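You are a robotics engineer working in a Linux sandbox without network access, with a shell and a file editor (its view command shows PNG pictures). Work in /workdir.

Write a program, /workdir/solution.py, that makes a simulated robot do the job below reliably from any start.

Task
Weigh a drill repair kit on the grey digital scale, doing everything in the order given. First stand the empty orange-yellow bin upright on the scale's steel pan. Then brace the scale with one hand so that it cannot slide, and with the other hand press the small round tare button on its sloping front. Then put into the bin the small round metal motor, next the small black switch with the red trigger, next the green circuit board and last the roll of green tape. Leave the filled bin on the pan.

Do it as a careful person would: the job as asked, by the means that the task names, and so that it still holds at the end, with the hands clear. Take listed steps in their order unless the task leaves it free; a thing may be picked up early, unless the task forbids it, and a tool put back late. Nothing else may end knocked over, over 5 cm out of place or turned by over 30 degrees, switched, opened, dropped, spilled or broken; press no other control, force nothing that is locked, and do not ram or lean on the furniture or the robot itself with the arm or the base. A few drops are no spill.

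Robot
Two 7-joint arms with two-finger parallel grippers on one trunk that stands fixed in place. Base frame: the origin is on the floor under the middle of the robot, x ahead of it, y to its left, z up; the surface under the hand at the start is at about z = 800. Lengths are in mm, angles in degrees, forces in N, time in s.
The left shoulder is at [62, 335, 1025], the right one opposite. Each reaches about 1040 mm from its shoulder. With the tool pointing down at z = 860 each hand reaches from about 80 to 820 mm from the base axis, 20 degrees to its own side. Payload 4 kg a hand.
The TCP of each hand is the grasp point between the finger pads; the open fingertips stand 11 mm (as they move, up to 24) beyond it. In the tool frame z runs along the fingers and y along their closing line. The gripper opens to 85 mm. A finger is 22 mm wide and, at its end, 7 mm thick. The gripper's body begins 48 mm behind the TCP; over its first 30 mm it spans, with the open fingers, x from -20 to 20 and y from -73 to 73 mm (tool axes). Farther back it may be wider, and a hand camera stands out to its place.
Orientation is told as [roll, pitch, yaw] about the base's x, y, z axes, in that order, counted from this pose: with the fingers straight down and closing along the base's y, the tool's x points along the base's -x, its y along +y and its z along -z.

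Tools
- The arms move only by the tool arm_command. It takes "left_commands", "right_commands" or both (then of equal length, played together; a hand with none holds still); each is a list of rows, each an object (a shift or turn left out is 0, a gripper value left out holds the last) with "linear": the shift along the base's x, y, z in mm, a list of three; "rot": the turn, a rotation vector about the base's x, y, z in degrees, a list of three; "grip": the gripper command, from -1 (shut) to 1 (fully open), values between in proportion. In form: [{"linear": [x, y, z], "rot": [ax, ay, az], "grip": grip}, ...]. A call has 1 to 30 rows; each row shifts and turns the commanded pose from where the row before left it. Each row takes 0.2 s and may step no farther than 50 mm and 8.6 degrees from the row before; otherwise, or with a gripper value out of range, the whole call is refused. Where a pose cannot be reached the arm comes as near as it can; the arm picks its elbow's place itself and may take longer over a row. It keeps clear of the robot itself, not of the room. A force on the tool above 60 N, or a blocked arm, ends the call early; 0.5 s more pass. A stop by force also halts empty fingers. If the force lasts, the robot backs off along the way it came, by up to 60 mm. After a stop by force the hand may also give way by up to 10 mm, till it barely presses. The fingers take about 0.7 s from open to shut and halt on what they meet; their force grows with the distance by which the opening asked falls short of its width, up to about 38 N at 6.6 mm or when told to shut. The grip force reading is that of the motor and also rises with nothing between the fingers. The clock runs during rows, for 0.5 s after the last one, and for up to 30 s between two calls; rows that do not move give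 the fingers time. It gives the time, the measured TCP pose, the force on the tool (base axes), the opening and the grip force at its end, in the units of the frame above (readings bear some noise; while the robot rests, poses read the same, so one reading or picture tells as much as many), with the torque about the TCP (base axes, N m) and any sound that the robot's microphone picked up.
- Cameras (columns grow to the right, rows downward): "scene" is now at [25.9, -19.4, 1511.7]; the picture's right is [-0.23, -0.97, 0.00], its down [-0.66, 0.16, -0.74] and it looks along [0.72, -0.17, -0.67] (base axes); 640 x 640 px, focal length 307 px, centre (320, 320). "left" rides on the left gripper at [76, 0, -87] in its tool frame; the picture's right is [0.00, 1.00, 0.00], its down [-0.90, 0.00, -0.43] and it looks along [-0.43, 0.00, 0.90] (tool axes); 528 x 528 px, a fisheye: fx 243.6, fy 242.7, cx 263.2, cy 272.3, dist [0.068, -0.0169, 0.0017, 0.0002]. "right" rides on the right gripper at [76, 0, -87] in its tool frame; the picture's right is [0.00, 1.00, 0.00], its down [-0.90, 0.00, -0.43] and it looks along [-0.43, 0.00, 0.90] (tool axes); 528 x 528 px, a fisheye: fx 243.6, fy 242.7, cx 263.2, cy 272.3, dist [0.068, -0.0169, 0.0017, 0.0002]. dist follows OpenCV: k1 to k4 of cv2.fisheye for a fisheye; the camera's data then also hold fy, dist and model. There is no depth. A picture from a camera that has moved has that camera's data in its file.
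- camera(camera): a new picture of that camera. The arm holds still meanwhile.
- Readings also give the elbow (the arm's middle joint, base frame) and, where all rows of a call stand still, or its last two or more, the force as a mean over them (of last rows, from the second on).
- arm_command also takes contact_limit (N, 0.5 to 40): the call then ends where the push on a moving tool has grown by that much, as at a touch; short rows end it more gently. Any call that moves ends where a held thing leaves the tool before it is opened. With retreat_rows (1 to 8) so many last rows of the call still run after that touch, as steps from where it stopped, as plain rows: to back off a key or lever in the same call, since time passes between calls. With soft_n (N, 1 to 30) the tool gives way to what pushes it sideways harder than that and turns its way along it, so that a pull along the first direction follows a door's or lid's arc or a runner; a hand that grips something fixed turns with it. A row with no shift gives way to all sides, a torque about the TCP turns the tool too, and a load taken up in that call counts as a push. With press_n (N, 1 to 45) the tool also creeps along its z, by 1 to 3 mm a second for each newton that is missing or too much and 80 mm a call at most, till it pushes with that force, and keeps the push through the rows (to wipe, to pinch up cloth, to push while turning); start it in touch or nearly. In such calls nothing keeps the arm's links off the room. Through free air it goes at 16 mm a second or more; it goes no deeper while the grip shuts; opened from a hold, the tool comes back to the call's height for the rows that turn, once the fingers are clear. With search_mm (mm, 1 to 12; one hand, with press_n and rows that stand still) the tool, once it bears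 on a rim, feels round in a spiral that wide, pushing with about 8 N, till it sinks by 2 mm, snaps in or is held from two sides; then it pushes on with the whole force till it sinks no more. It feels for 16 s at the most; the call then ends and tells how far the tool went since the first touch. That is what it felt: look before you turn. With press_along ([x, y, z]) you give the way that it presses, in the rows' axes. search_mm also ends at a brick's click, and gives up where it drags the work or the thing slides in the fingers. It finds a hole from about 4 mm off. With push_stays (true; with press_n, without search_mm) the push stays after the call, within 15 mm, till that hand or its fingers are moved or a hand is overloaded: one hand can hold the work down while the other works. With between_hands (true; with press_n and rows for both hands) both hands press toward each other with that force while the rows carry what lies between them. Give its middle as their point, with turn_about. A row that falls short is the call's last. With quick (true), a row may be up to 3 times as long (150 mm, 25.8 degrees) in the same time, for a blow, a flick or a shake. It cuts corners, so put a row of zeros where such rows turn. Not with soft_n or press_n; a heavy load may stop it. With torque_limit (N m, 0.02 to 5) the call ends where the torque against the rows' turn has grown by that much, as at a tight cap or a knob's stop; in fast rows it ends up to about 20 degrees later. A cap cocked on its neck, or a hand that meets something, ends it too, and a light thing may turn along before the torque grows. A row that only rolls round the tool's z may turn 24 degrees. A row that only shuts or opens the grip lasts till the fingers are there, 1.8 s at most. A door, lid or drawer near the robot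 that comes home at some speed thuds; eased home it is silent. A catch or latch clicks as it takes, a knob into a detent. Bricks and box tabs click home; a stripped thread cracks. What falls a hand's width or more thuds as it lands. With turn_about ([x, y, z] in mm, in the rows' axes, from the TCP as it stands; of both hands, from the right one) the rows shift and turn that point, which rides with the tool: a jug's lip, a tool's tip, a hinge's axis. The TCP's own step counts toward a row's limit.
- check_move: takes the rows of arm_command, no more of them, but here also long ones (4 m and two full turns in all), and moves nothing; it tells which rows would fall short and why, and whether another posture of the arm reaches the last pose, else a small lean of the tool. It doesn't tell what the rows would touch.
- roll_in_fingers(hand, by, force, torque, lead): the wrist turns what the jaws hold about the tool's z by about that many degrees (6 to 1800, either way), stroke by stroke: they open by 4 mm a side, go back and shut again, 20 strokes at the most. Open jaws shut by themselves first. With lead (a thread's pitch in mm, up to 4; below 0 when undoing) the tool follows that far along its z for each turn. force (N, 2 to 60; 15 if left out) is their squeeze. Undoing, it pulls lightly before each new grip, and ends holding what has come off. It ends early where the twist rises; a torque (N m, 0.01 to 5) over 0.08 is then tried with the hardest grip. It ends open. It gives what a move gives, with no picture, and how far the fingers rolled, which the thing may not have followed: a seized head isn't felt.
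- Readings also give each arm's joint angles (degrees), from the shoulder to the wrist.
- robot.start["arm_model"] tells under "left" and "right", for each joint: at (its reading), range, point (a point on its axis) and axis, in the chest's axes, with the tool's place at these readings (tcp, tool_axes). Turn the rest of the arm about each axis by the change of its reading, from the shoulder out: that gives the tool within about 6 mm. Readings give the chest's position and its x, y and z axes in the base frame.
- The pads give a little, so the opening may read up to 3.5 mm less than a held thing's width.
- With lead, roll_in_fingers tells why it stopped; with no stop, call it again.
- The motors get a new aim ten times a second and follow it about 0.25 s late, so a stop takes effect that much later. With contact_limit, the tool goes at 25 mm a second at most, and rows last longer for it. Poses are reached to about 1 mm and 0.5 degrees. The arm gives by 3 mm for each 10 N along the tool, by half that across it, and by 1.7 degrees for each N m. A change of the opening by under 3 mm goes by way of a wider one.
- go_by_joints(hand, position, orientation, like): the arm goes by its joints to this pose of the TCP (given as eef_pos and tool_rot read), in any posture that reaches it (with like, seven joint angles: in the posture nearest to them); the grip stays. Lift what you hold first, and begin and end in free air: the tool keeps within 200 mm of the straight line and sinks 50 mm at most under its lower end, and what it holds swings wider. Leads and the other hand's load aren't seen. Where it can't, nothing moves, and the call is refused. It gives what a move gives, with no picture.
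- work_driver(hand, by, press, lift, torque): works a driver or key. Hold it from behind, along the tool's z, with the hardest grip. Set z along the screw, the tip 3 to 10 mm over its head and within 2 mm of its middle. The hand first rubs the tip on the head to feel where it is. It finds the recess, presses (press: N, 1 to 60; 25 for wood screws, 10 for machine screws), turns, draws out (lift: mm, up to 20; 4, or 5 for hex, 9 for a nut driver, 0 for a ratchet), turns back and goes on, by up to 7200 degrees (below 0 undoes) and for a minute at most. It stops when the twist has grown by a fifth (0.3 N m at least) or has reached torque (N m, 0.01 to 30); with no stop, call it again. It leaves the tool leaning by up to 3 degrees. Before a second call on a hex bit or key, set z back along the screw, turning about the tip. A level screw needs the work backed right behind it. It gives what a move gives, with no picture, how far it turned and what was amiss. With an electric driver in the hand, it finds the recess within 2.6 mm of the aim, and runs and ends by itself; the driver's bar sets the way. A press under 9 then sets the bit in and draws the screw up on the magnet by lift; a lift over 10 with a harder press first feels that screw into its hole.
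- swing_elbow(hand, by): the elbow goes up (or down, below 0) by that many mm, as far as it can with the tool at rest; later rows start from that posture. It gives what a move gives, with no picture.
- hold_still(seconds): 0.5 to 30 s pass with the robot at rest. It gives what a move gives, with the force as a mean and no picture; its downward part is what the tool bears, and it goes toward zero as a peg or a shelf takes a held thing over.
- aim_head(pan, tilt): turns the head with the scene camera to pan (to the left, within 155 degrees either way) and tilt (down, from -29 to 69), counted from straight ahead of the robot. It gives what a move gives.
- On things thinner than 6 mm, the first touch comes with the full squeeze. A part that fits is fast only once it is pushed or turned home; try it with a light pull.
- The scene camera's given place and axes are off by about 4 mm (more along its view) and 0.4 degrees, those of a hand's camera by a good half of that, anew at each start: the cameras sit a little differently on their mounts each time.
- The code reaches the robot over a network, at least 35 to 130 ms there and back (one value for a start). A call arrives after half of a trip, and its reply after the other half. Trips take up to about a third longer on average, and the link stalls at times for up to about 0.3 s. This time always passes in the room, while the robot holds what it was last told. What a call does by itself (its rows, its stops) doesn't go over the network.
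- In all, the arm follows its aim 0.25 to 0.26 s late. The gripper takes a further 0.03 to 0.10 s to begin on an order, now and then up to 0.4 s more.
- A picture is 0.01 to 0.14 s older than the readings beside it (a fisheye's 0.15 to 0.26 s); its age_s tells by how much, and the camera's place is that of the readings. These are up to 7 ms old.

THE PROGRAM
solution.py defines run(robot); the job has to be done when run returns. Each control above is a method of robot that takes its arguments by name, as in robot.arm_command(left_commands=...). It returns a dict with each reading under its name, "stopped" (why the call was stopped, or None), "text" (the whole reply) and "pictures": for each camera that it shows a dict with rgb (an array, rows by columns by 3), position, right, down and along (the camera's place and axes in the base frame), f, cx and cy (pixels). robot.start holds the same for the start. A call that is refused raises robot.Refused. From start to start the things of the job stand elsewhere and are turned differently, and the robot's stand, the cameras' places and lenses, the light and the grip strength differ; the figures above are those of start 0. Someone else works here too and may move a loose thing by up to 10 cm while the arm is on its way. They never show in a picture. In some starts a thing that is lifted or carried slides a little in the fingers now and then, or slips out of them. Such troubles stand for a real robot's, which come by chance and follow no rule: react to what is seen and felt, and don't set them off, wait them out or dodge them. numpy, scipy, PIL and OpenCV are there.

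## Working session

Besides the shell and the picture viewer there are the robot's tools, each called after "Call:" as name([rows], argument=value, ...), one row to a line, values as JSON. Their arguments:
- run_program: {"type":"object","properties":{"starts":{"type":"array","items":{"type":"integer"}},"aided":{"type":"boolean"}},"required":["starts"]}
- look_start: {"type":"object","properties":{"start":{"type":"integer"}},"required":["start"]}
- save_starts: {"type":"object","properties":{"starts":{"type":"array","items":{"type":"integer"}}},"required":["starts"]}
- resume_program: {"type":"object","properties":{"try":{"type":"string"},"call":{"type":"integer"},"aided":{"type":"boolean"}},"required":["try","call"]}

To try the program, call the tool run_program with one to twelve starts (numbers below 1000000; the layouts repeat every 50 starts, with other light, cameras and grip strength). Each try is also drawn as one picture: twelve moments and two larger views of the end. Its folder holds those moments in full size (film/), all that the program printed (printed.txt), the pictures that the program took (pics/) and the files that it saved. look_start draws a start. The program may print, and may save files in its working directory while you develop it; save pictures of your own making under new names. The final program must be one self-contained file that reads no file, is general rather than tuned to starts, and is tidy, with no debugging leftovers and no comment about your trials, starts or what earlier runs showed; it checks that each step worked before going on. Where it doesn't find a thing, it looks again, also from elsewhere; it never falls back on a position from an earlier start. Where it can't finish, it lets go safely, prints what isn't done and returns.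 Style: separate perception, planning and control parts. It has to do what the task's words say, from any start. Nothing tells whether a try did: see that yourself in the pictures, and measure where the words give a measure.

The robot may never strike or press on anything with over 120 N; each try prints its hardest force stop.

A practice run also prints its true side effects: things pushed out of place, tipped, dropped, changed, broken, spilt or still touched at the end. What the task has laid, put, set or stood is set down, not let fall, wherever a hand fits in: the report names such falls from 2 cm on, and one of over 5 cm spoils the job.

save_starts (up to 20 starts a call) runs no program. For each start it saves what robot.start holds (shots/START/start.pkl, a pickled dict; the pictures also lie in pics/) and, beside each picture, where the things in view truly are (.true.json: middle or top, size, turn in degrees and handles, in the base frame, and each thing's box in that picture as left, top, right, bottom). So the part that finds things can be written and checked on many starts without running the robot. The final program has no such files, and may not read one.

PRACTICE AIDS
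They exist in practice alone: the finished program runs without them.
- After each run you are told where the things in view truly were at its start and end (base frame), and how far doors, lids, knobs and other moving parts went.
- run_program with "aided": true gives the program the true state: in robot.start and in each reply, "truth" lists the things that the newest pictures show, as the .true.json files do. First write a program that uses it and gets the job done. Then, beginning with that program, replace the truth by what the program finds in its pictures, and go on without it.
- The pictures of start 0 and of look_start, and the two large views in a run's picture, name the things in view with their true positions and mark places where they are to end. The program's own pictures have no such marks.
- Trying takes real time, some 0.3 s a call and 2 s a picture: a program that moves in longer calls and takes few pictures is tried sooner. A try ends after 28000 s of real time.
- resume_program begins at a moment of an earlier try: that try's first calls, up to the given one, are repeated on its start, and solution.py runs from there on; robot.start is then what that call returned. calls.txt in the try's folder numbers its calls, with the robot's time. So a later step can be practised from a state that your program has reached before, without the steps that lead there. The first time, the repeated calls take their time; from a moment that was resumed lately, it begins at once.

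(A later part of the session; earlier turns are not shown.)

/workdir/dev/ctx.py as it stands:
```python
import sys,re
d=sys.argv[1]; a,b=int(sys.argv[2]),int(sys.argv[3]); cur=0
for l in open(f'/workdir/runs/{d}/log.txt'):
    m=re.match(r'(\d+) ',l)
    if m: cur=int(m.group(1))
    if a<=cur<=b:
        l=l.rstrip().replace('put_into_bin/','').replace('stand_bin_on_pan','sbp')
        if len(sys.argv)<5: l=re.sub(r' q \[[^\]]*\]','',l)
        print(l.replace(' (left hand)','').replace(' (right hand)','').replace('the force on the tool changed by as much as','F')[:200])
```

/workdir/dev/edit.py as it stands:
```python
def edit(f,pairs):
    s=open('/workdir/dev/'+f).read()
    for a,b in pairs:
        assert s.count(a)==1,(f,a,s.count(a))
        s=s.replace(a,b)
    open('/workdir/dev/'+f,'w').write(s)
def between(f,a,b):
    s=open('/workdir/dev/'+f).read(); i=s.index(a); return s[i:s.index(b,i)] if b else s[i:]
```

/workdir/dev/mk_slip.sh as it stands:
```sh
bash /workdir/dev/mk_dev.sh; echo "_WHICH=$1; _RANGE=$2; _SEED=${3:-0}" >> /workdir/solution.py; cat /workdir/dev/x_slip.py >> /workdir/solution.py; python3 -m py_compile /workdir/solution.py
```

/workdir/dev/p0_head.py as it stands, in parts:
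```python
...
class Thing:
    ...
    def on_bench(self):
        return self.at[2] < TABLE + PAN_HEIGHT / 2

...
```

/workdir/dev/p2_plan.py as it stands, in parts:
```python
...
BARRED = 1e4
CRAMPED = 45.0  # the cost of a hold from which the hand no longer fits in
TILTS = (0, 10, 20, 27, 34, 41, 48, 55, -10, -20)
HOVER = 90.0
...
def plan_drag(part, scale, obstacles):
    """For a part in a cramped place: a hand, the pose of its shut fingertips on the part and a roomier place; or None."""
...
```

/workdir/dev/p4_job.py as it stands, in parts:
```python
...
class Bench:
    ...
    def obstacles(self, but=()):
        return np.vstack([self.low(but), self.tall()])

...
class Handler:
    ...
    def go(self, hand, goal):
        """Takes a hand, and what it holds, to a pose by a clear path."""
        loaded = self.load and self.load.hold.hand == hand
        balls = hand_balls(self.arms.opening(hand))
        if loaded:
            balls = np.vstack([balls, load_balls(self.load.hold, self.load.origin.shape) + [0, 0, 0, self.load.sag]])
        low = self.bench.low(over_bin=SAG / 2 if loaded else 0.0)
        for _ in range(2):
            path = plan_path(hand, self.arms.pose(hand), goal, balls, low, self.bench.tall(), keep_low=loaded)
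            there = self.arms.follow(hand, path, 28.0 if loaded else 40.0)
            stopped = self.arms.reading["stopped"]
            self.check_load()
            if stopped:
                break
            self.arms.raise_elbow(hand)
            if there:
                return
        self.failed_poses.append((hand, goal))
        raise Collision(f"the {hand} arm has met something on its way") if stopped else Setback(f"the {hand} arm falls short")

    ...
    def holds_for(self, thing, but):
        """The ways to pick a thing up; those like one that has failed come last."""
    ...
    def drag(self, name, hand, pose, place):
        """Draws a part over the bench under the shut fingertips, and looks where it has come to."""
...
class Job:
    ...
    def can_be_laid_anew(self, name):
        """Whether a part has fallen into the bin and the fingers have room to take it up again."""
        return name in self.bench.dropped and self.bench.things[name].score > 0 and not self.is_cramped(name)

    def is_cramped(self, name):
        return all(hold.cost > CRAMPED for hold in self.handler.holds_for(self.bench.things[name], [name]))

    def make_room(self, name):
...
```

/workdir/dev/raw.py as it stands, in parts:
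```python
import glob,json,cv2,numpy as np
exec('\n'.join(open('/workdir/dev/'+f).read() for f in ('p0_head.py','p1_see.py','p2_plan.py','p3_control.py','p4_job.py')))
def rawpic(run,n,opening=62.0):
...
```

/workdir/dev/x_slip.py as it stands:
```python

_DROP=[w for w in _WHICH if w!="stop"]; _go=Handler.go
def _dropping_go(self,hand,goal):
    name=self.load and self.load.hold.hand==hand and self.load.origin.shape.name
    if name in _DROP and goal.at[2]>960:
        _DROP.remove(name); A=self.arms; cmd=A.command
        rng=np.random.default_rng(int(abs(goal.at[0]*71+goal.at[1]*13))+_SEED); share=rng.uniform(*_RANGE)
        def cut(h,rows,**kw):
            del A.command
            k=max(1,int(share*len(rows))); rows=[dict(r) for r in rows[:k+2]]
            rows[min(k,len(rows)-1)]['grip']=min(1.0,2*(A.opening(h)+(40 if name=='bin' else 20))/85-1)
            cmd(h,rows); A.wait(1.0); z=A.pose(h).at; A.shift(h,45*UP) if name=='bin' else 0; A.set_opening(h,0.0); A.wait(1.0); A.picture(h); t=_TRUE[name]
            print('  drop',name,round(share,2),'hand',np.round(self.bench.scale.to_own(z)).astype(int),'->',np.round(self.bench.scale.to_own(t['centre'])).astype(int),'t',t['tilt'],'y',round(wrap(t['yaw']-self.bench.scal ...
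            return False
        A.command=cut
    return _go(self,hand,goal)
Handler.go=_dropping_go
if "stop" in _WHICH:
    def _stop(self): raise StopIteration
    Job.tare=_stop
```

Call:
run_program(starts=[11,13,2], aided=true)

```text
start 11: the program ran to its end; ended at 496 s after 171 calls; force stops 0; side effects: none; picture: runs/023_start11/film.png
truly, at the start (base frame, mm): parts bin middle [643.0, -381.0, 825.0], turned 126.0 degrees; counting scale pan top [850.0, 78.0, 905.0], turned -90.0 degrees; counting scale middle [830.0, 78.0, 1010.0], turned -90.0 degrees; drill motor middle [513.0, 256.0, 828.0], turned -52.0 degrees; trigger switch middle [496.0, 105.0, 809.0], turned 179.0 degrees; controller board middle [658.0, -156.0, 809.0], turned -53.0 degrees; insulating tape middle [436.0, 17.0, 809.0], turned -113.0 degrees; motor pinion middle [513.0, 256.0, 872.0], slid to 0.0 (shut 0.0, open 6.0); switch trigger middle [463.0, 102.0, 809.0], slid to -0.0 (shut 0.0, open 7.0); crib counter first drawer middle [538.0, -200.0, 696.0], slid to 0.0 (shut 0.0, open 320.0)
truly, at the end (base frame, mm): parts bin middle [859.0, 83.0, 930.0], turned 90.0 degrees; counting scale pan top [850.0, 78.0, 905.0], turned -90.0 degrees; counting scale middle [830.0, 78.0, 1010.0], turned -90.0 degrees; counting scale tare button middle [686.0, 18.0, 864.0], slid to -0.0 (shut 0.0, open 2.0); drill motor middle [889.0, 74.0, 927.0], turned -91.0 degrees; trigger switch middle [904.0, 138.0, 917.0], turned 180.0 degrees; controller board middle [849.0, 31.0, 917.0], turned -1.0 degrees; insulating tape middle [827.0, 129.0, 917.0], turned -10.0 degrees
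truly, parts that move: motor pinion slides from 0 (shut) to 6 (open) mm: 0 at the start, 0 to 0 on the way, 0 at the end; switch trigger slides from 0 (shut) to 7 (open) mm: -0 at the start, -0 to -0 on the way, -0 at the end; crib counter first drawer slides from 0 (shut) to 320 (open) mm: 0 at the start, 0 to 0 on the way, 0 at the end; counting scale tare button slides from 0 (shut) to 2 (open) mm: -0 at the start, -0 to -0 on the way, -0 at the end; third left small parts cabinet drawer slides from 0 (shut) to 125 (open) mm: 0 at the start, 0 to 0 on the way, 0 at the end; second left small parts cabinet drawer slides from 0 (shut) to 125 (open) mm: 0 at the start, 0 to 0 on the way, 0 at the end; bottom left small parts cabinet drawer slides from 0 (shut) to 125 (open) mm: 0 at the start, 0 to 0 on the way, 0 at the end; top left small parts cabinet drawer slides from 0 (shut) to 125 (open) mm: 0 at the start, 0 to 0 on the way, 0 at the end
40   placed motor [-124 -206   19] t 90 y -84
56 Trying again because the motor has slipped out of the fingers.
90   placed switch [ -72 -196    9] t 0 y 166
98   drag switch right 20 want [-30. -52.] got [-30. -51.   0.]
130   placed board [ -84 -205    9] t 0 y -34
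138   drag board right 10 want [-74. -42.] got [-72. -41.   0.]

start 13: the program ran to its end; ended at 559 s after 201 calls; force stops 0; side effects: none; picture: runs/023_start13/film.png
truly, at the start (base frame, mm): parts bin middle [620.0, -407.0, 825.0], turned -131.0 degrees; counting scale pan top [796.0, 48.0, 905.0], turned -93.0 degrees; counting scale middle [776.0, 49.0, 1010.0], turned -93.0 degrees; counting scale tare button middle [630.0, -4.0, 864.0], slid to -0.0 (shut 0.0, open 2.0); drill motor middle [550.0, 274.0, 828.0], turned -149.0 degrees; trigger switch middle [355.0, 122.0, 809.0], turned 97.0 degrees; controller board middle [369.0, -278.0, 809.0], turned -97.0 degrees; insulating tape middle [472.0, -108.0, 809.0], turned 169.0 degrees; switch trigger middle [348.0, 154.0, 809.0], slid to -0.0 (shut 0.0, open 7.0); motor pinion middle [550.0, 274.0, 872.0], slid to 0.0 (shut 0.0, open 6.0)
truly, at the end (base frame, mm): parts bin middle [772.0, 60.0, 930.0], turned -93.0 degrees; counting scale pan top [796.0, 48.0, 905.0], turned -93.0 degrees; counting scale middle [776.0, 49.0, 1010.0], turned -93.0 degrees; counting scale tare button middle [630.0, -4.0, 864.0], slid to -0.0 (shut 0.0, open 2.0); drill motor middle [807.0, 42.0, 927.0], turned -94.0 degrees; trigger switch middle [750.0, 114.0, 917.0], turned 178.0 degrees; controller board middle [753.0, 5.0, 917.0], turned -26.0 degrees; insulating tape middle [802.0, 99.0, 917.0], turned -150.0 degrees
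truly, parts that move: counting scale tare button slides from 0 (shut) to 2 (open) mm: -0 at the start, -0 to -0 on the way, -0 at the end; switch trigger slides from 0 (shut) to 7 (open) mm: -0 at the start, -0 to -0 on the way, -0 at the end; motor pinion slides from 0 (shut) to 6 (open) mm: 0 at the start, 0 to 0 on the way, 0 at the end; crib counter first drawer slides from 0 (shut) to 320 (open) mm: 0 at the start, 0 to 0 on the way, 0 at the end; third left small parts cabinet drawer slides from 0 (shut) to 125 (open) mm: 0 at the start, 0 to 0 on the way, 0 at the end; second left small parts cabinet drawer slides from 0 (shut) to 125 (open) mm: 0 at the start, 0 to 0 on the way, 0 at the end; bottom left small parts cabinet drawer slides from 0 (shut) to 125 (open) mm: 0 at the start, 0 to 0 on the way, 0 at the end; top left small parts cabinet drawer slides from 0 (shut) to 125 (open) mm: 0 at the start, 0 to 0 on the way, 0 at the end
40   placed motor [-113 -197   19] t 90 y -87
50   drag motor right 0 want [-35. -20.] got [-31. -17.   0.]
82   placed switch [ -75 -195    9] t 0 y -32
90   drag switch right 10 want [-20. -35.] got [-20. -35.   0.]
136   placed board [-104 -215    9] t 0 y 158
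146 Trying again because the fingers have missed the board.
155   drag board right 0 want [-35. -20.] got [-31. -18.   0.]

start 2: the program ran to its end; ended at 454 s after 157 calls; force stops 0; side effects: none; picture: runs/023_start2/film.png
truly, at the start (base frame, mm): parts bin middle [565.0, -196.0, 825.0], turned -173.0 degrees; counting scale pan top [750.0, 268.0, 905.0], turned -90.0 degrees; counting scale middle [730.0, 268.0, 1010.0], turned -90.0 degrees; counting scale tare button middle [586.0, 208.0, 864.0], slid to -0.0 (shut 0.0, open 2.0); drill motor middle [454.0, 330.0, 828.0], turned -58.0 degrees; trigger switch middle [464.0, 394.0, 809.0], turned -115.0 degrees; controller board middle [408.0, -30.0, 809.0], turned 93.0 degrees; insulating tape middle [521.0, 30.0, 809.0], turned -28.0 degrees; motor pinion middle [454.0, 330.0, 872.0], slid to 0.0 (shut 0.0, open 6.0); switch trigger middle [453.0, 363.0, 809.0], slid to -0.0 (shut 0.0, open 7.0)
truly, at the end (base frame, mm): parts bin middle [740.0, 267.0, 930.0], turned -95.0 degrees; counting scale pan top [750.0, 268.0, 905.0], turned -90.0 degrees; counting scale middle [730.0, 268.0, 1010.0], turned -90.0 degrees; counting scale tare button middle [586.0, 208.0, 864.0], slid to -0.0 (shut 0.0, open 2.0); drill motor middle [721.0, 300.0, 927.0], turned -162.0 degrees; trigger switch middle [788.0, 309.0, 917.0], turned 175.0 degrees; controller board middle [710.0, 222.0, 917.0], turned 108.0 degrees; insulating tape middle [765.0, 233.0, 917.0], turned 57.0 degrees; clipboard middle [480.0, -532.0, 809.0], turned -10.0 degrees
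truly, parts that move: counting scale tare button slides from 0 (shut) to 2 (open) mm: -0 at the start, -0 to -0 on the way, -0 at the end; motor pinion slides from 0 (shut) to 6 (open) mm: 0 at the start, 0 to 0 on the way, 0 at the end; switch trigger slides from 0 (shut) to 7 (open) mm: -0 at the start, -0 to -0 on the way, -0 at the end; crib counter first drawer slides from 0 (shut) to 320 (open) mm: 0 at the start, 0 to 0 on the way, 0 at the end; third left small parts cabinet drawer slides from 0 (shut) to 125 (open) mm: 0 at the start, 0 to 0 on the way, 0 at the end; second left small parts cabinet drawer slides from 0 (shut) to 125 (open) mm: 0 at the start, 0 to 0 on the way, 0 at the end; bottom left small parts cabinet drawer slides from 0 (shut) to 125 (open) mm: 0 at the start, 0 to 0 on the way, 0 at the end; top left small parts cabinet drawer slides from 0 (shut) to 125 (open) mm: 0 at the start, 0 to 0 on the way, 0 at the end
38   placed motor [ -99 -196   19] t 90 y -89
48   drag motor left 0 want [  0. -40.] got [  1. -31.   0.]
78   placed switch [ -73 -199    9] t 0 y 166
86   drag switch left 0 want [-74. -43.] got [-70. -42.   0.]
116   placed board [-102 -195    9] t 0 y 161
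124   drag board left 0 want [-20. -35.] got [-19. -35.   0.]
```

```bash
cd /workdir; python3 dev/ctx.py 023_start11 44 60 | cut -c1-210; python3 dev/ctx.py 023_start13 139 147 | cut -c1-210
```

```text
44 _p/carry_to_bin/pick/travel/set_opening L t 149.9 [329.1, 371.2, 1196.4] [0, 15, 165] F [0.5, 0.3, 0.4] op 51.0
45 _p/carry_to_bin/pick/travel/go/follow L t 154.9 [711.0, -138.5, 919.4] [0, 34, -177] F [-0.1, -0.5, -0.7] op 51.0
46 _p/carry_to_bin/pick/close_in/aim PIC left
      note motor 1 [ 724. -125.  800.] -175 s0.48 err [-2.1  1.8] -90 t90
47 _p/carry_to_bin/pick/close_in/follow L t 165.6 [716.7, -124.7, 920.6] [0, 34, -174] F [0.3, 0.3, -0.3] op 51.0
48 _p/carry_to_bin/pick/close_in/aim PIC left
      note motor 1 [ 724. -125.  800.] -175 s0.45 err [-2.1  1.8] -90 t90
49 _p/carry_to_bin/pick/feel_toward L t 180.3 [715.4, -124.1, 847.5] [0, 34, -174] F [-1.0, -1.3, 0.9] op 51.0 stopped in row 24: F was asked; the
50 _p/carry_to_bin/pick/shift L t 181.1 [716.3, -122.8, 850.0] [0, 34, -174] F [0.3, 0.5, -1.0] op 51.0
51 _p/carry_to_bin/pick/set_opening L t 182.8 [715.6, -123.3, 850.7] [0, 34, -174] F [-0.9, -0.3, -0.3] op 33.7
52 _p/carry_to_bin/lift/shift L t 183.9 [716.3, -123.3, 886.4] [0, 34, -174] F [0.6, 0.4, -2.2] op 33.7
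53 _p/carry_to_bin/lay_in_bin/hover/go/follow L t 187.6 [850.7, 88.6, 1025.0] [0, 34, -180] F [-0.2, 0.3, -2.0] op 33.7
54 _p/carry_to_bin/lay_in_bin PIC left  motor:[861, 88, 993] y-92.0 t90
55 _p/carry_to_bin/lay_in_bin/_setdown/set_down/spy/feel_toward L t 191.6 [850.8, 87.4, 986.5] [0, 34, -180] F [0.8, 0.4, -0.4] op 0.0 stopped in row 14: F was asked; the
      SET motor True [ 0.9 -1.9 48.4]
56 _p/carry_to_bin/lay_in_bin/_setdown/set_down/check_load/set_opening L t 193.0 [850.8, 87.4, 986.3] [0, 34, -180] F [-0.4, -0.1, -0.2] op 51.2
>>> Trying again because the motor has slipped out of the fingers.
57 clear_hands/shift L t 195.3 [848.4, 87.0, 1078.2] [0, 34, -180] F [-0.1, 0.0, 0.3] op 51.2
58 _p/look_in_bin/view_bin/go/follow L t 197.1 [716.9, 79.4, 1049.5] [0, 34, -180] F [0.4, -0.7, 1.0] op 51.2
59 _p/look_in_bin/view_bin PIC left  bin:[861, 83, 930] y89.0 t0 motor:[898, 67, 927] y-92.0 t90
      note bin 0 [858.  85. 905.] -91 s0.76 err [-3.3  1.8] 180 t0
      note motor 1 [896.  69. 908.] 178 s0.40 err [-2.3  2.4] -90 t90
60 _p/carry_to_bin/pick/travel/set_opening L t 213.5 [717.0, 80.1, 1048.4] [0, 34, -180] F [0.1, 0.9, 0.3] op 62.1
139 _p/carry_to_bin/move_on_bench/pick/travel/go/follow R t 412.5 [705.9, -175.1, 918.6] [0, 0, 155] F [1.0, -0.2, -0.7] op 64.3
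140 _p/carry_to_bin/move_on_bench/pick/close_in/aim PIC right
      note board 0 [ 688. -167.  800.] 155 s0.59 err [ 0.9 -2.7] -0 t0
141 _p/carry_to_bin/move_on_bench/pick/close_in/follow R t 413.9 [705.6, -176.0, 918.8] [0, 0, 155] F [1.1, 0.3, -0.2] op 64.3
142 _p/carry_to_bin/move_on_bench/pick/close_in/aim PIC right
      note board 0 [ 688. -166.  800.] 155 s0.59 err [ 0.9 -1.9] -0 t0
143 _p/carry_to_bin/move_on_bench/pick/feel_toward R t 420.0 [706.5, -174.8, 834.9] [0, 0, 155] F [-1.1, -0.1, 0.0] op 64.3 stopped in row 26: F was asked; the
144 _p/carry_to_bin/move_on_bench/pick/shift R t 420.8 [706.7, -174.5, 838.2] [0, 0, 155] F [-0.7, -1.0, -0.5] op 64.3
145 _p/carry_to_bin/move_on_bench/pick/set_opening R t 422.4 [706.9, -173.3, 841.8] [0, 0, 155] F [0.5, -0.7, 5.4] op 0.2
146 _p/carry_to_bin/move_on_bench/pick/set_opening R t 424.2 [706.9, -174.1, 840.8] [0, 0, 155] F [0.1, -2.2, -0.4] op 64.3
>>> Trying again because the fingers have missed the board.
147 clear_hands/shift R t 425.8 [705.6, -175.3, 927.3] [0, 0, 155] F [-0.9, -0.3, -0.2] op 64.9
```

```bash
cd /workdir/dev; python3 - <<'PY'
from edit import *
edit('p2_plan.py', [("CRAMPED = 45.0  # the cost of a hold from which the hand no longer fits in\n",
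 "TIGHT, CRAMPED = 10.0, 45.0  # costs of a hold from which the hand may touch something, and no longer fits in\n")])
edit('p4_job.py', [
("""self.bench.things[name].score > 0 and not self.is_cramped(name)

    def is_cramped(self, name):
        return all(hold.cost > CRAMPED for hold in self.handler.holds_for(self.bench.things[name], [name]))
""", """self.bench.things[name].score > 0 and self.can_be_held(name, CRAMPED)

    def can_be_held(self, name, cost):
        return any(hold.cost < cost for hold in self.handler.holds_for(self.bench.things[name], [name]))
"""),
("""        for _ in range(2):
            part = self.bench.things[name]
            plan = part.on_bench() and self.is_cramped(name) and plan_drag(part, self.bench.scale, self.bench.obstacles([name]))
            if plan:
                self.handler.drag(name, *plan)
""", """        for cost in (TIGHT if name in self.bench.fallen else CRAMPED, CRAMPED):
            part = self.bench.things[name]
            if part.on_bench() and not self.can_be_held(name, cost):
                plan = plan_drag(part, self.bench.scale, self.bench.obstacles([name]))
                if plan:
                    self.handler.drag(name, *plan)
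""")])
PY
sed -i 's/^if "stop" in _WHICH:/if "notare" in _WHICH: Job.tare=lambda self:None\nif "stop" in _WHICH:/' x_slip.py
bash mk_slip.sh "['motor','switch','board','tape','notare']" "(0.3,0.8)" 11
```

```text
built
```

Call:
run_program(starts=[1,11,14,19,27,36], aided=true)

```text
start 1: the program ran to its end; ended at 508 s after 204 calls; force stops 0; side effects: bat tape was dropped, not set down; insulating tape was let fall 7 cm into its place; picture: runs/024_start1/film.png
truly, at the start (base frame, mm): parts bin middle [528.0, -331.0, 825.0], turned -63.0 degrees; counting scale pan top [911.0, 117.0, 905.0], turned -84.0 degrees; counting scale middle [891.0, 115.0, 1010.0], turned -84.0 degrees; counting scale tare button middle [755.0, 40.0, 864.0], slid to -0.0 (shut 0.0, open 2.0); drill motor middle [607.0, 451.0, 828.0], turned 116.0 degrees; trigger switch middle [456.0, 332.0, 809.0], turned -45.0 degrees; controller board middle [488.0, -104.0, 809.0], turned -66.0 degrees; insulating tape middle [592.0, 43.0, 809.0], turned 142.0 degrees; switch trigger middle [482.0, 311.0, 809.0], slid to -0.0 (shut 0.0, open 7.0); motor pinion middle [607.0, 451.0, 872.0], slid to 0.0 (shut 0.0, open 6.0)
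truly, at the end (base frame, mm): parts bin middle [893.0, 119.0, 930.0], turned -86.0 degrees; counting scale pan top [911.0, 117.0, 905.0], turned -84.0 degrees; counting scale middle [891.0, 115.0, 1010.0], turned -84.0 degrees; counting scale tare button middle [755.0, 40.0, 864.0], slid to -0.0 (shut 0.0, open 2.0); drill motor middle [926.0, 178.0, 936.0], turned 79.0 degrees; trigger switch middle [878.0, 87.0, 917.0], turned 162.0 degrees; controller board middle [871.0, 154.0, 917.0], turned -19.0 degrees; insulating tape middle [865.0, 35.0, 938.0], turned -177.0 degrees
truly, parts that move: counting scale tare button slides from 0 (shut) to 2 (open) mm: -0 at the start, -0 to -0 on the way, -0 at the end; switch trigger slides from 0 (shut) to 7 (open) mm: -0 at the start, -0 to -0 on the way, -0 at the end; motor pinion slides from 0 (shut) to 6 (open) mm: 0 at the start, 0 to 0 on the way, 0 at the end; crib counter first drawer slides from 0 (shut) to 320 (open) mm: 0 at the start, 0 to 0 on the way, 0 at the end; top left small parts cabinet drawer slides from 0 (shut) to 125 (open) mm: 0 at the start, 0 to 0 on the way, 0 at the end; second left small parts cabinet drawer slides from 0 (shut) to 125 (open) mm: 0 at the start, 0 to 0 on the way, 0 at the end; third left small parts cabinet drawer slides from 0 (shut) to 125 (open) mm: 0 at the start, 0 to 0 on the way, 0 at the end; bottom left small parts cabinet drawer slides from 0 (shut) to 125 (open) mm: 0 at the start, 0 to 0 on the way, 0 at the end
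40   drop motor 0.59 hand [-41 166 212] -> [-53 203  28] t 0 y 58
41 Trying again because the motor has slipped out of the fingers.
75   drop switch 0.51 hand [-107  219  174] -> [-114  248    9] t 0 y -122
76 Trying again because the switch has slipped out of the fingers.
118   drop board 0.74 hand [-119   -9  233] -> [-303   31    9] t 180 y 48
119 Trying again because the board has slipped out of the fingers.
141 Trying again because the board cannot be found.
174   drop tape 0.77 hand [-40 -68 233] -> [-61 -82 139] t 90 y 177
175 Trying again because the tape has slipped out of the fingers.
189 Trying again because there is no place for the tape in the bin.
200 Trying again because the bin is not where it was seen.

start 11: the program ran to its end; ended at 424 s after 143 calls; force stops 0; side effects: switch was dropped, not set down; trigger switch was let fall 9 cm into its place; controller board was let fall 5 cm into its place; picture: runs/024_start11/film.png
truly, at the start (base frame, mm): parts bin middle [643.0, -381.0, 825.0], turned 126.0 degrees; counting scale pan top [850.0, 78.0, 905.0], turned -90.0 degrees; counting scale middle [830.0, 78.0, 1010.0], turned -90.0 degrees; drill motor middle [513.0, 256.0, 828.0], turned -52.0 degrees; trigger switch middle [496.0, 105.0, 809.0], turned 179.0 degrees; controller board middle [658.0, -156.0, 809.0], turned -53.0 degrees; insulating tape middle [436.0, 17.0, 809.0], turned -113.0 degrees; motor pinion middle [513.0, 256.0, 872.0], slid to 0.0 (shut 0.0, open 6.0); switch trigger middle [463.0, 102.0, 809.0], slid to -0.0 (shut 0.0, open 7.0); crib counter first drawer middle [538.0, -200.0, 696.0], slid to 0.0 (shut 0.0, open 320.0)
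truly, at the end (base frame, mm): parts bin middle [828.0, 79.0, 930.0], turned 90.0 degrees; counting scale pan top [850.0, 78.0, 905.0], turned -90.0 degrees; counting scale middle [830.0, 78.0, 1010.0], turned -90.0 degrees; counting scale tare button middle [686.0, 18.0, 864.0], slid to -0.0 (shut 0.0, open 2.0); drill motor middle [856.0, 68.0, 927.0], turned -91.0 degrees; trigger switch middle [824.0, 23.0, 917.0], turned -34.0 degrees; controller board middle [781.0, -19.0, 964.0], turned -28.0 degrees; insulating tape middle [436.0, 17.0, 809.0], turned -113.0 degrees
truly, parts that move: motor pinion slides from 0 (shut) to 6 (open) mm: 0 at the start, 0 to 0 on the way, 0 at the end; switch trigger slides from 0 (shut) to 7 (open) mm: -0 at the start, -0 to -0 on the way, -0 at the end; crib counter first drawer slides from 0 (shut) to 320 (open) mm: 0 at the start, 0 to 0 on the way, 0 at the end; counting scale tare button slides from 0 (shut) to 2 (open) mm: -0 at the start, -0 to -0 on the way, -0 at the end; second left small parts cabinet drawer slides from 0 (shut) to 125 (open) mm: 0 at the start, 0 to 0 on the way, 0 at the end; third left small parts cabinet drawer slides from 0 (shut) to 125 (open) mm: 0 at the start, 0 to 0 on the way, 0 at the end; top left small parts cabinet drawer slides from 0 (shut) to 125 (open) mm: 0 at the start, 0 to 0 on the way, 0 at the end; bottom left small parts cabinet drawer slides from 0 (shut) to 125 (open) mm: 0 at the start, 0 to 0 on the way, 0 at the end
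40   drop motor 0.34 hand [-207  117  194] -> [-352  121   19] t 90 y -87
41 Trying again because the motor has slipped out of the fingers.
74   drop switch 0.79 hand [-23 -25 238] -> [-28 -55 117] t 0 y -33
75 Trying again because the switch has slipped out of the fingers.
92   drop board 0.62 hand [-76 -51 237] -> [-71 -97 164] t 0 y -27
93 Trying again because the board has slipped out of the fingers.
100 Trying again because the board is no longer where it was.
107 Trying again because the board is no longer where it was.
114 Trying again because the board is no longer where it was.
121 Trying again because the board is no longer where it was.
128 Trying again because the board is no longer where it was.
135 Trying again because the board is no longer where it was.
143 Stopped because the board is no longer where it was. Not done: put the board into the bin; put the tape into the bin; leave the filled bin wholly on the pan.

start 14: the program ran to its end; ended at 621 s after 148 calls; force stops 0; side effects: none; picture: runs/024_start14/film.png
truly, at the start (base frame, mm): parts bin middle [739.0, -65.0, 825.0], turned -56.0 degrees; counting scale pan top [920.0, 431.0, 905.0], turned -83.0 degrees; counting scale middle [900.0, 429.0, 1010.0], turned -83.0 degrees; counting scale tare button middle [765.0, 351.0, 864.0], slid to -0.0 (shut 0.0, open 2.0); drill motor middle [575.0, 584.0, 828.0], turned 107.0 degrees; trigger switch middle [502.0, 610.0, 809.0], turned -122.0 degrees; controller board middle [556.0, 183.0, 809.0], turned 126.0 degrees; insulating tape middle [622.0, 347.0, 809.0], turned 2.0 degrees; clipboard middle [630.0, -382.0, 809.0], turned -10.0 degrees; funnel middle [600.0, -682.0, 862.0], turned -90.0 degrees
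truly, at the end (base frame, mm): parts bin middle [900.0, 430.0, 930.0], turned -83.0 degrees; counting scale pan top [920.0, 431.0, 905.0], turned -83.0 degrees; counting scale middle [900.0, 429.0, 1010.0], turned -83.0 degrees; counting scale tare button middle [765.0, 351.0, 864.0], slid to -0.0 (shut 0.0, open 2.0); drill motor middle [747.0, 686.0, 819.0], turned -135.0 degrees; trigger switch middle [502.0, 610.0, 809.0], turned -122.0 degrees; controller board middle [556.0, 183.0, 809.0], turned 126.0 degrees; insulating tape middle [622.0, 347.0, 809.0], turned 2.0 degrees
truly, parts that move: counting scale tare button slides from 0 (shut) to 2 (open) mm: -0 at the start, -0 to -0 on the way, -0 at the end; switch trigger slides from 0 (shut) to 7 (open) mm: -0 at the start, -0 to -0 on the way, -0 at the end; crib counter first drawer slides from 0 (shut) to 320 (open) mm: 0 at the start, 0 to 0 on the way, 0 at the end; second left small parts cabinet drawer slides from 0 (shut) to 125 (open) mm: 0 at the start, 0 to 0 on the way, 0 at the end; third left small parts cabinet drawer slides from 0 (shut) to 125 (open) mm: 0 at the start, 0 to 0 on the way, 0 at the end; top left small parts cabinet drawer slides from 0 (shut) to 125 (open) mm: 0 at the start, 0 to 0 on the way, 0 at the end; bottom left small parts cabinet drawer slides from 0 (shut) to 125 (open) mm: 0 at the start, 0 to 0 on the way, 0 at the end; second second small parts cabinet drawer slides from 0 (shut) to 125 (open) mm: 0 at the start, 0 to 0 on the way, 0 at the end
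36   drop motor 0.53 hand [-96 140 254] -> [-82 260  19] t 90 y 42
37 Trying again because the motor has slipped out of the fingers.
56 Trying again because no hand can take the motor to the bin.
71 Trying again because no hand can take the motor to the bin.
86 Trying again because no hand can take the motor to the bin.
101 Trying again because no hand can take the motor to the bin.
116 Trying again because no hand can take the motor to the bin.
131 Trying again because no hand can take the motor to the bin.
148 Stopped because no hand can take the motor to the bin. Not done: put the motor into the bin; put the switch into the bin; put the board into the bin; put the tape into the bin; leave the filled bin wholly on the pan.

start 19: the program ran to its end; ended at 393 s after 148 calls; force stops 0; side effects: stock board was dropped, not set down; controller board was let fall 10 cm into its place; picture: runs/024_start19/film.png
truly, at the start (base frame, mm): parts bin middle [410.0, -325.0, 825.0], turned -153.0 degrees; counting scale pan top [610.0, 63.0, 905.0], turned -90.0 degrees; counting scale middle [590.0, 63.0, 1010.0], turned -90.0 degrees; counting scale tare button middle [446.0, 4.0, 864.0], slid to -0.0 (shut 0.0, open 2.0); drill motor middle [509.0, 447.0, 828.0], turned 66.0 degrees; trigger switch middle [341.0, 419.0, 809.0], turned -48.0 degrees; controller board middle [358.0, 9.0, 809.0], turned 166.0 degrees; insulating tape middle [331.0, 108.0, 809.0], turned 73.0 degrees
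truly, at the end (base frame, mm): parts bin middle [615.0, 60.0, 930.0], turned -79.0 degrees; counting scale pan top [610.0, 63.0, 905.0], turned -90.0 degrees; counting scale middle [590.0, 63.0, 1010.0], turned -90.0 degrees; counting scale tare button middle [446.0, 4.0, 864.0], slid to -0.0 (shut 0.0, open 2.0); drill motor middle [640.0, 26.0, 927.0], turned -169.0 degrees; trigger switch middle [582.0, -2.0, 917.0], turned 11.0 degrees; controller board middle [578.0, 76.0, 917.0], turned -86.0 degrees; insulating tape middle [636.0, 93.0, 939.0], turned 101.0 degrees
truly, parts that move: counting scale tare button slides from 0 (shut) to 2 (open) mm: -0 at the start, -0 to -0 on the way, -0 at the end; motor pinion slides from 0 (shut) to 6 (open) mm: 0 at the start, 0 to 0 on the way, 0 at the end; switch trigger slides from 0 (shut) to 7 (open) mm: -0 at the start, -0 to -0 on the way, -0 at the end; crib counter first drawer slides from 0 (shut) to 320 (open) mm: 0 at the start, 0 to 0 on the way, 0 at the end; third left small parts cabinet drawer slides from 0 (shut) to 125 (open) mm: 0 at the start, 0 to 0 on the way, 0 at the end; second left small parts cabinet drawer slides from 0 (shut) to 125 (open) mm: 0 at the start, 0 to 0 on the way, 0 at the end; bottom left small parts cabinet drawer slides from 0 (shut) to 125 (open) mm: 0 at the start, 0 to 0 on the way, 0 at the end
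15 Trying again because the bin is not where it was seen.
45   drop motor 0.38 hand [  5 205 193] -> [115 251  19] t 90 y -118
46 Trying again because the motor has slipped out of the fingers.
77   drop switch 0.36 hand [-108  221  154] -> [-179  301    9] t 0 y -34
78 Trying again because the switch has slipped out of the fingers.
107   drop board 0.78 hand [-25  44 232] -> [-37  13 117] t 0 y -86
108 Trying again because the board has slipped out of the fingers.
125   drop tape 0.4 hand [-122   20  227] -> [-277   57   31] t 90 y 118
126 Trying again because the tape has slipped out of the fingers.

start 27: the program ran to its end; ended at 466 s after 164 calls; force stops 0; side effects: none; picture: runs/024_start27/film.png
truly, at the start (base frame, mm): parts bin middle [821.0, -305.0, 825.0], turned 121.0 degrees; counting scale pan top [900.0, 75.0, 905.0], turned -90.0 degrees; counting scale middle [880.0, 75.0, 1010.0], turned -90.0 degrees; counting scale tare button middle [736.0, 15.0, 864.0], slid to -0.0 (shut 0.0, open 2.0); drill motor middle [644.0, 329.0, 828.0], turned -25.0 degrees; trigger switch middle [659.0, 160.0, 809.0], turned -168.0 degrees; controller board middle [575.0, -70.0, 809.0], turned 14.0 degrees; insulating tape middle [617.0, 46.0, 809.0], turned 96.0 degrees
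truly, at the end (base frame, mm): parts bin middle [876.0, 82.0, 930.0], turned 90.0 degrees; counting scale pan top [900.0, 75.0, 905.0], turned -90.0 degrees; counting scale middle [880.0, 75.0, 1010.0], turned -90.0 degrees; counting scale tare button middle [736.0, 15.0, 864.0], slid to -0.0 (shut 0.0, open 2.0); drill motor middle [907.0, 73.0, 927.0], turned -89.0 degrees; trigger switch middle [923.0, 136.0, 917.0], turned 179.0 degrees; controller board middle [863.0, 27.0, 917.0], turned -1.0 degrees; insulating tape middle [848.0, 128.0, 917.0], turned -106.0 degrees
truly, parts that move: counting scale tare button slides from 0 (shut) to 2 (open) mm: -0 at the start, -0 to -0 on the way, -0 at the end; switch trigger slides from 0 (shut) to 7 (open) mm: -0 at the start, -0 to -0 on the way, -0 at the end; motor pinion slides from 0 (shut) to 6 (open) mm: 0 at the start, 0 to 0 on the way, 0 at the end; crib counter first drawer slides from 0 (shut) to 320 (open) mm: 0 at the start, 0 to 0 on the way, 0 at the end; third left small parts cabinet drawer slides from 0 (shut) to 125 (open) mm: 0 at the start, 0 to 0 on the way, 0 at the end; second left small parts cabinet drawer slides from 0 (shut) to 125 (open) mm: 0 at the start, 0 to 0 on the way, 0 at the end; bottom left small parts cabinet drawer slides from 0 (shut) to 125 (open) mm: 0 at the start, 0 to 0 on the way, 0 at the end; top left small parts cabinet drawer slides from 0 (shut) to 125 (open) mm: 0 at the start, 0 to 0 on the way, 0 at the end
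39   drop motor 0.53 hand [-37 127 255] -> [-52 170  28] t 0 y -87
40 Trying again because the motor has slipped out of the fingers.
81   drop switch 0.43 hand [-163   60  233] -> [-271   76    9] t 0 y -141
82 Trying again because the switch has slipped out of the fingers.
114   drop board 0.37 hand [-241 -136  174] -> [-248 -142    9] t 0 y -17
115 Trying again because the board has slipped out of the fingers.
144   drop tape 0.62 hand [-117    9  234] -> [-296    1    9] t 0 y 176
145 Trying again because the tape has slipped out of the fingers.

start 36: the program ran to its end; ended at 507 s after 194 calls; force stops 0; side effects: none; picture: runs/024_start36/film.png
truly, at the start (base frame, mm): parts bin middle [672.0, -356.0, 825.0], turned -60.0 degrees; counting scale pan top [858.0, 62.0, 905.0], turned -94.0 degrees; counting scale middle [838.0, 64.0, 1010.0], turned -94.0 degrees; counting scale tare button middle [691.0, 14.0, 864.0], slid to -0.0 (shut 0.0, open 2.0); drill motor middle [414.0, 194.0, 828.0], turned -177.0 degrees; trigger switch middle [480.0, 321.0, 809.0], turned 121.0 degrees; controller board middle [502.0, -354.0, 809.0], turned 156.0 degrees; insulating tape middle [420.0, -50.0, 809.0], turned 62.0 degrees; motor pinion middle [414.0, 194.0, 872.0], slid to 0.0 (shut 0.0, open 6.0)
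truly, at the end (base frame, mm): parts bin middle [834.0, 70.0, 930.0], turned -95.0 degrees; counting scale pan top [858.0, 62.0, 905.0], turned -94.0 degrees; counting scale middle [838.0, 64.0, 1010.0], turned -94.0 degrees; counting scale tare button middle [691.0, 14.0, 864.0], slid to -0.0 (shut 0.0, open 2.0); drill motor middle [862.0, 11.0, 936.0], turned -94.0 degrees; trigger switch middle [855.0, 73.0, 917.0], turned -4.0 degrees; controller board middle [807.0, 50.0, 927.0], turned 20.0 degrees; insulating tape middle [806.0, 118.0, 917.0], turned 117.0 degrees
truly, parts that move: counting scale tare button slides from 0 (shut) to 2 (open) mm: -0 at the start, -0 to -0 on the way, -0 at the end; motor pinion slides from 0 (shut) to 6 (open) mm: 0 at the start, 0 to 0 on the way, 0 at the end; switch trigger slides from 0 (shut) to 7 (open) mm: -0 at the start, -0 to -0 on the way, -0 at the end; crib counter first drawer slides from 0 (shut) to 320 (open) mm: 0 at the start, 0 to 0 on the way, 0 at the end; third second small parts cabinet drawer slides from 0 (shut) to 125 (open) mm: 0 at the start, 0 to 0 on the way, 0 at the end; second second small parts cabinet drawer slides from 0 (shut) to 125 (open) mm: 0 at the start, 0 to 0 on the way, 0 at the end; third left small parts cabinet drawer slides from 0 (shut) to 125 (open) mm: 0 at the start, 0 to 0 on the way, 0 at the end; second left small parts cabinet drawer slides from 0 (shut) to 125 (open) mm: 0 at the start, 0 to 0 on the way, 0 at the end
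39   drop motor 0.42 hand [-221  -14  157] -> [-256   -8   28] t 0 y -143
40 Trying again because the motor has slipped out of the fingers.
71   drop switch 0.43 hand [-148  229  152] -> [-165  258    9] t 0 y 83
72 Trying again because the switch has slipped out of the fingers.
101 Trying again because the board has slipped out of the fingers.
115   drop board 0.64 hand [-275 -403   65] -> [-318 -418    9] t 0 y -122
116 Trying again because the board has slipped out of the fingers.
172   drop tape 0.57 hand [-179  -78  214] -> [-303  -94    9] t 180 y 50
173 Trying again because the tape has slipped out of the fingers.
```

```bash
cd /workdir; python3 dev/ctx.py 024_start14 41 58 | cut -c1-170; echo; python3 dev/ctx.py 024_start1 176 204 | cut -c1-150 | grep -v set_opening
```

```text
41 locate/views/park/_dropping_go/go/follow L t 121.4 [330.3, 369.8, 1199.3] [0, 15, 165] F [0.4, -0.1, -0.1] op 62.8
42 locate/views PIC scene
      note motor 1 [791. 665. 800.] 125 s0.46 err [-16.6 -14.6] 75 t90
43 carry_to_bin/make_room/drag/travel/set_opening L t 147.6 [330.6, 370.0, 1198.3] [0, 15, 165] F [-0.6, 0.0, 0.0] op 0.0
44 carry_to_bin/make_room/drag/travel/_dropping_go/go/follow L t 152.4 [787.6, 662.9, 957.2] [0, 27, -165] F [0.9, -0.5, 0.6] op 0.0
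45 carry_to_bin/make_room/drag/feel_toward L t 159.5 [788.5, 666.2, 853.8] [0, 27, -165] F [0.4, -1.0, 1.3] op 0.0 stopped in row 30: F was asked; the
46 carry_to_bin/make_room/drag/draw_along L t 165.3 [717.5, 625.6, 826.1] [0, 28, -165] F [2.0, 1.2, 2.9] op 0.0
      note motor 1 [718. 623. 800.] 125 s0.00 err [-90.2 -57.1] 75 t90
47 carry_to_bin/make_room/drag/shift L t 167.7 [715.5, 625.8, 910.9] [0, 27, -165] F [-0.3, -0.8, 0.1] op 0.0
48 carry_to_bin/make_room/drag/set_opening L t 169.3 [715.6, 625.7, 910.9] [0, 27, -165] F [-0.3, -0.5, -0.8] op 85.0
49 carry_to_bin/make_room/drag PIC left  motor:[803, 679, 819] y-130.0 t90
      note motor 1 [802. 680. 800.] 141 s0.40 err [-0.8  0.8] -89 t90
50 carry_to_bin/make_room/drag/travel/set_opening L t 189.0 [715.6, 625.3, 911.2] [0, 27, -165] F [-0.1, 0.1, 0.5] op 0.0
51 carry_to_bin/make_room/drag/travel/_dropping_go/go/follow L t 190.5 [799.6, 678.0, 955.2] [0, 27, -150] F [-0.1, 0.6, 0.3] op 0.0
52 carry_to_bin/make_room/drag/feel_toward L t 197.0 [799.5, 677.8, 863.4] [0, 27, -150] F [-0.7, 0.2, 1.0] op 0.0 stopped in row 29: F was asked; the
53 carry_to_bin/make_room/drag/draw_along L t 202.8 [728.4, 636.2, 826.2] [0, 28, -150] F [2.1, 1.0, 3.4] op 0.0
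      note motor 1 [729. 637. 800.] 141 s0.00 err [-74.4 -41.7] -89 t90
54 carry_to_bin/make_room/drag/shift L t 204.6 [726.3, 636.2, 912.2] [0, 27, -150] F [-0.1, -1.0, -0.7] op 0.0
55 carry_to_bin/make_room/drag/set_opening L t 206.2 [726.2, 636.2, 912.6] [0, 27, -150] F [-0.3, 0.5, -0.3] op 85.0
56 carry_to_bin/make_room/drag PIC left  motor:[799, 684, 819] y-131.0 t90
      note motor 1 [797. 685. 800.] 141 s0.42 err [-2.2  1.5] -88 t90
>>> Trying again because no hand can take the motor to the bin.
57 clear_hands/shift L t 218.8 [727.4, 636.3, 1002.5] [0, 27, -150] F [-0.3, -0.1, -0.3] op 85.0
58 carry_to_bin/make_room/drag/travel/set_opening L t 229.2 [727.5, 636.0, 1001.9] [0, 27, -150] F [0.6, 0.1, 0.6] op 0.0

176 look_in_bin/view_bin/_dropping_go/go/follow L t 450.7 [779.9, 176.4, 1049.1] [0, 41, 149] F [0.8, 0.6, 0.6] op 85.1
177 look_in_bin/view_bin PIC left
      note bin 0 [887. 112. 905.] -85 s0.68 err [-2.1  0.2] 0 t0
      note motor 0 [916. 170. 908.] 13 s0.61 err [-1.8 -1.3] -70 t0
      note switch 0 [872.  81. 908.] 163 s0.55 err [-0.7  1.2] -1 t0
      note board 1 [860. 148. 908.] -17 s0.53 err [-3.6  2.2] 1 t177
      note tape 1 [862.  29. 908.] -91 s0.58 err [ 0.6 -0.5] 86 t90
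179 carry_to_bin/pick/travel/_dropping_go/go/follow L t 456.0 [852.8, 28.4, 1045.9] [0, 48, 179] F [0.5, -0.3, -0.5] op 43.2
180 carry_to_bin/pick/close_in/aim PIC left
      note tape 1 [860.  28. 908.] -89 s0.64 err [-1.1 -1.4] 88 t90
181 carry_to_bin/pick/close_in/follow L t 457.4 [849.6, 26.9, 1043.6] [0, 48, -179] F [-0.5, 0.8, -0.4] op 43.2
182 carry_to_bin/pick/close_in/aim PIC left
      note tape 1 [862.  28. 908.] -87 s0.63 err [ 0.5 -1.4] 90 t90
183 carry_to_bin/pick/feel_toward L t 463.6 [852.1, 28.1, 955.1] [0, 48, -179] F [0.2, -0.1, 0.4] op 43.2
185 carry_to_bin/lift/shift L t 470.4 [852.4, 27.2, 989.1] [1, 48, -178] F [-0.1, -0.6, -4.7] op 21.9
186 carry_to_bin/lay_in_bin/hover/_dropping_go/go/follow L t 472.5 [908.5, 54.0, 1045.9] [0, 48, 164] F [-11.9, -0.9, -3.0] op 25.3
187 carry_to_bin/lay_in_bin PIC left  bin:[967, 132, 1010] y-99.0 t6 motor:[1011, 183, 1011] y66.0 t6 switch:[945, 103, 1000] y149.0 t6 board:[952, 17
188 carry_to_bin/lay_in_bin/view_bin/_dropping_go/go/follow L t 475.1 [758.0, 148.4, 1048.6] [0, 48, 163] F [-0.5, -0.2, -4.8] op 21.8
189 carry_to_bin/lay_in_bin/view_bin PIC left  bin:[827, 221, 1019] y-106.0 t2 motor:[877, 266, 1024] y59.0 t2 switch:[801, 197, 1007] y142.0 t2 board
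      note bin 0 [876. 163. 905.] -16 s0.48 err [ 49.1 -58.3] 90 t2
      note motor 0 [834. 211. 908.] 81 s0.00 err [-43.4 -54.9] 22 t2
      note switch 0 [900. 138. 908.] -129 s0.00 err [ 98.5 -59.3] 89 t2
      note board 1 [833. 151. 908.] 51 s0.00 err [  15.9 -110.6] 90 t178
>>> Trying again because there is no place for the tape in the bin.
190 clear_hands/hover/_dropping_go/go/follow L t 479.4 [852.5, 26.6, 1044.3] [0, 48, -177] F [1.3, 0.4, -3.6] op 21.8
191 clear_hands/hover/_dropping_go/go/raise_elbow L t 481.9 [853.2, 27.7, 1045.0] [0, 48, -177] F [0.3, 0.0, -4.2] op 21.8
192 clear_hands/_setdown/set_down/spy/feel_toward L t 488.2 [853.1, 26.8, 957.2] [0, 49, -177] F [-0.9, 0.7, -1.2] op 21.7 stopped in row 28: F was as
      SET tape True [ 1.1 -0.4  2.7]
194 clear_hands/_setdown/set_down/release/shift L t 490.9 [853.0, 27.0, 1047.6] [-1, 48, -178] F [-0.4, -0.1, -0.2] op 31.5
      note tape 1 [862.  28. 908.] -87 s0.63 err [  92.5 -120.4] 108 t87
195 carry_to_bin/sbp/check_scale PIC scene  bin:[893, 119, 930] y-86.0 t0 motor:[926, 178, 936] y79.0 t0 switch:[878, 87, 917] y162.0 t0 board:[871, 1
197 carry_to_bin/sbp/pick/travel/_dropping_go/go/follow L t 495.3 [839.9, 100.9, 1050.8] [1, 48, 164] F [0.6, -0.3, 0.4] op 26.5
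198 carry_to_bin/sbp/pick/close_in/aim PIC left
      note bin 0 [893. 118. 905.] -87 s0.70 err [ 0.1 -0.5] -1 t0
      note motor 0 [925. 176. 908.] 10 s0.61 err [-1.3 -1.8] -69 t0
      note switch 0 [879.  87. 908.] 162 s0.64 err [0.9 0.2] -0 t0
      note board 1 [869. 152. 908.] -20 s0.55 err [-2.1 -1.9] -1 t180
      note tape 1 [863.  35. 908.] -86 s0.61 err [-1.9  0. ] 91 t90
199 carry_to_bin/sbp/pick/close_in/aim/wait R t 498.9 [329.9, -370.8, 1201.6] [0, 15, -165] F [0.3, -0.3, 0.4] op 85.0
200 carry_to_bin/sbp/pick/close_in/aim PIC left
      note bin 0 [893. 118. 905.] -86 s0.72 err [ 0.1 -0.5] -0 t0
      note motor 0 [925. 177. 908.] 11 s0.61 err [-1.2 -1.4] -68 t0
      note switch 0 [878.  87. 908.] 162 s0.64 err [0.4 0. ] 0 t0
      note board 1 [869. 152. 908.] -19 s0.55 err [-2.4 -2.1] 0 t180
      note tape 1 [863.  35. 908.] -84 s0.59 err [-1.8 -0.4] 93 t90
>>> Trying again because the bin is not where it was seen.
201 look_in_bin/view_bin/_dropping_go/go/follow L t 502.4 [761.7, 158.0, 1049.9] [0, 48, 163] F [0.1, -0.1, 0.0] op 26.5
202 look_in_bin/view_bin PIC left
      note bin 0 [893. 118. 905.] -86 s0.68 err [ 0.1 -0.5] -0 t0
      note motor 0 [926. 177. 908.] 11 s0.56 err [-0.4 -0.7] -68 t0
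      note switch 0 [879.  87. 908.] 161 s0.56 err [1.2 0. ] -1 t0
      note board 1 [871. 152. 908.] -19 s0.51 err [-0. -2.] 0 t180
      note tape 1 [863.  36. 908.] -89 s0.56 err [-1.7  1.2] 88 t90
      note tape 1 [866.  35. 908.] -89 s0.53 err [0.9 0.3] 88 t90
203 finish/park/_dropping_go/go/follow L t 507.4 [330.6, 371.2, 1199.2] [0, 15, 165] F [-0.1, 0.9, 1.1] op 26.5
204 finish PIC scene
      note bin 0 [883. 124. 905.] -85 s0.68 err [-10.1   5.1] 1 t0
      note motor 0 [914. 184. 908.] 12 s0.00 err [-11.8   5.6] -67 t0
      note switch 0 [870.  92. 908.] 162 s0.00 err [-8.3  5.4] 0 t0
      note board 1 [860. 157. 908.] -18 s0.00 err [-10.9   3.1] 1 t180
      note tape 1 [889.  40. 908.] -88 s0.45 err [23.7  5.4] 89 t90
>>> The bin stands on the tared scale with the motor, the switch, the board and the tape in it.
CPU 142.86898084
```

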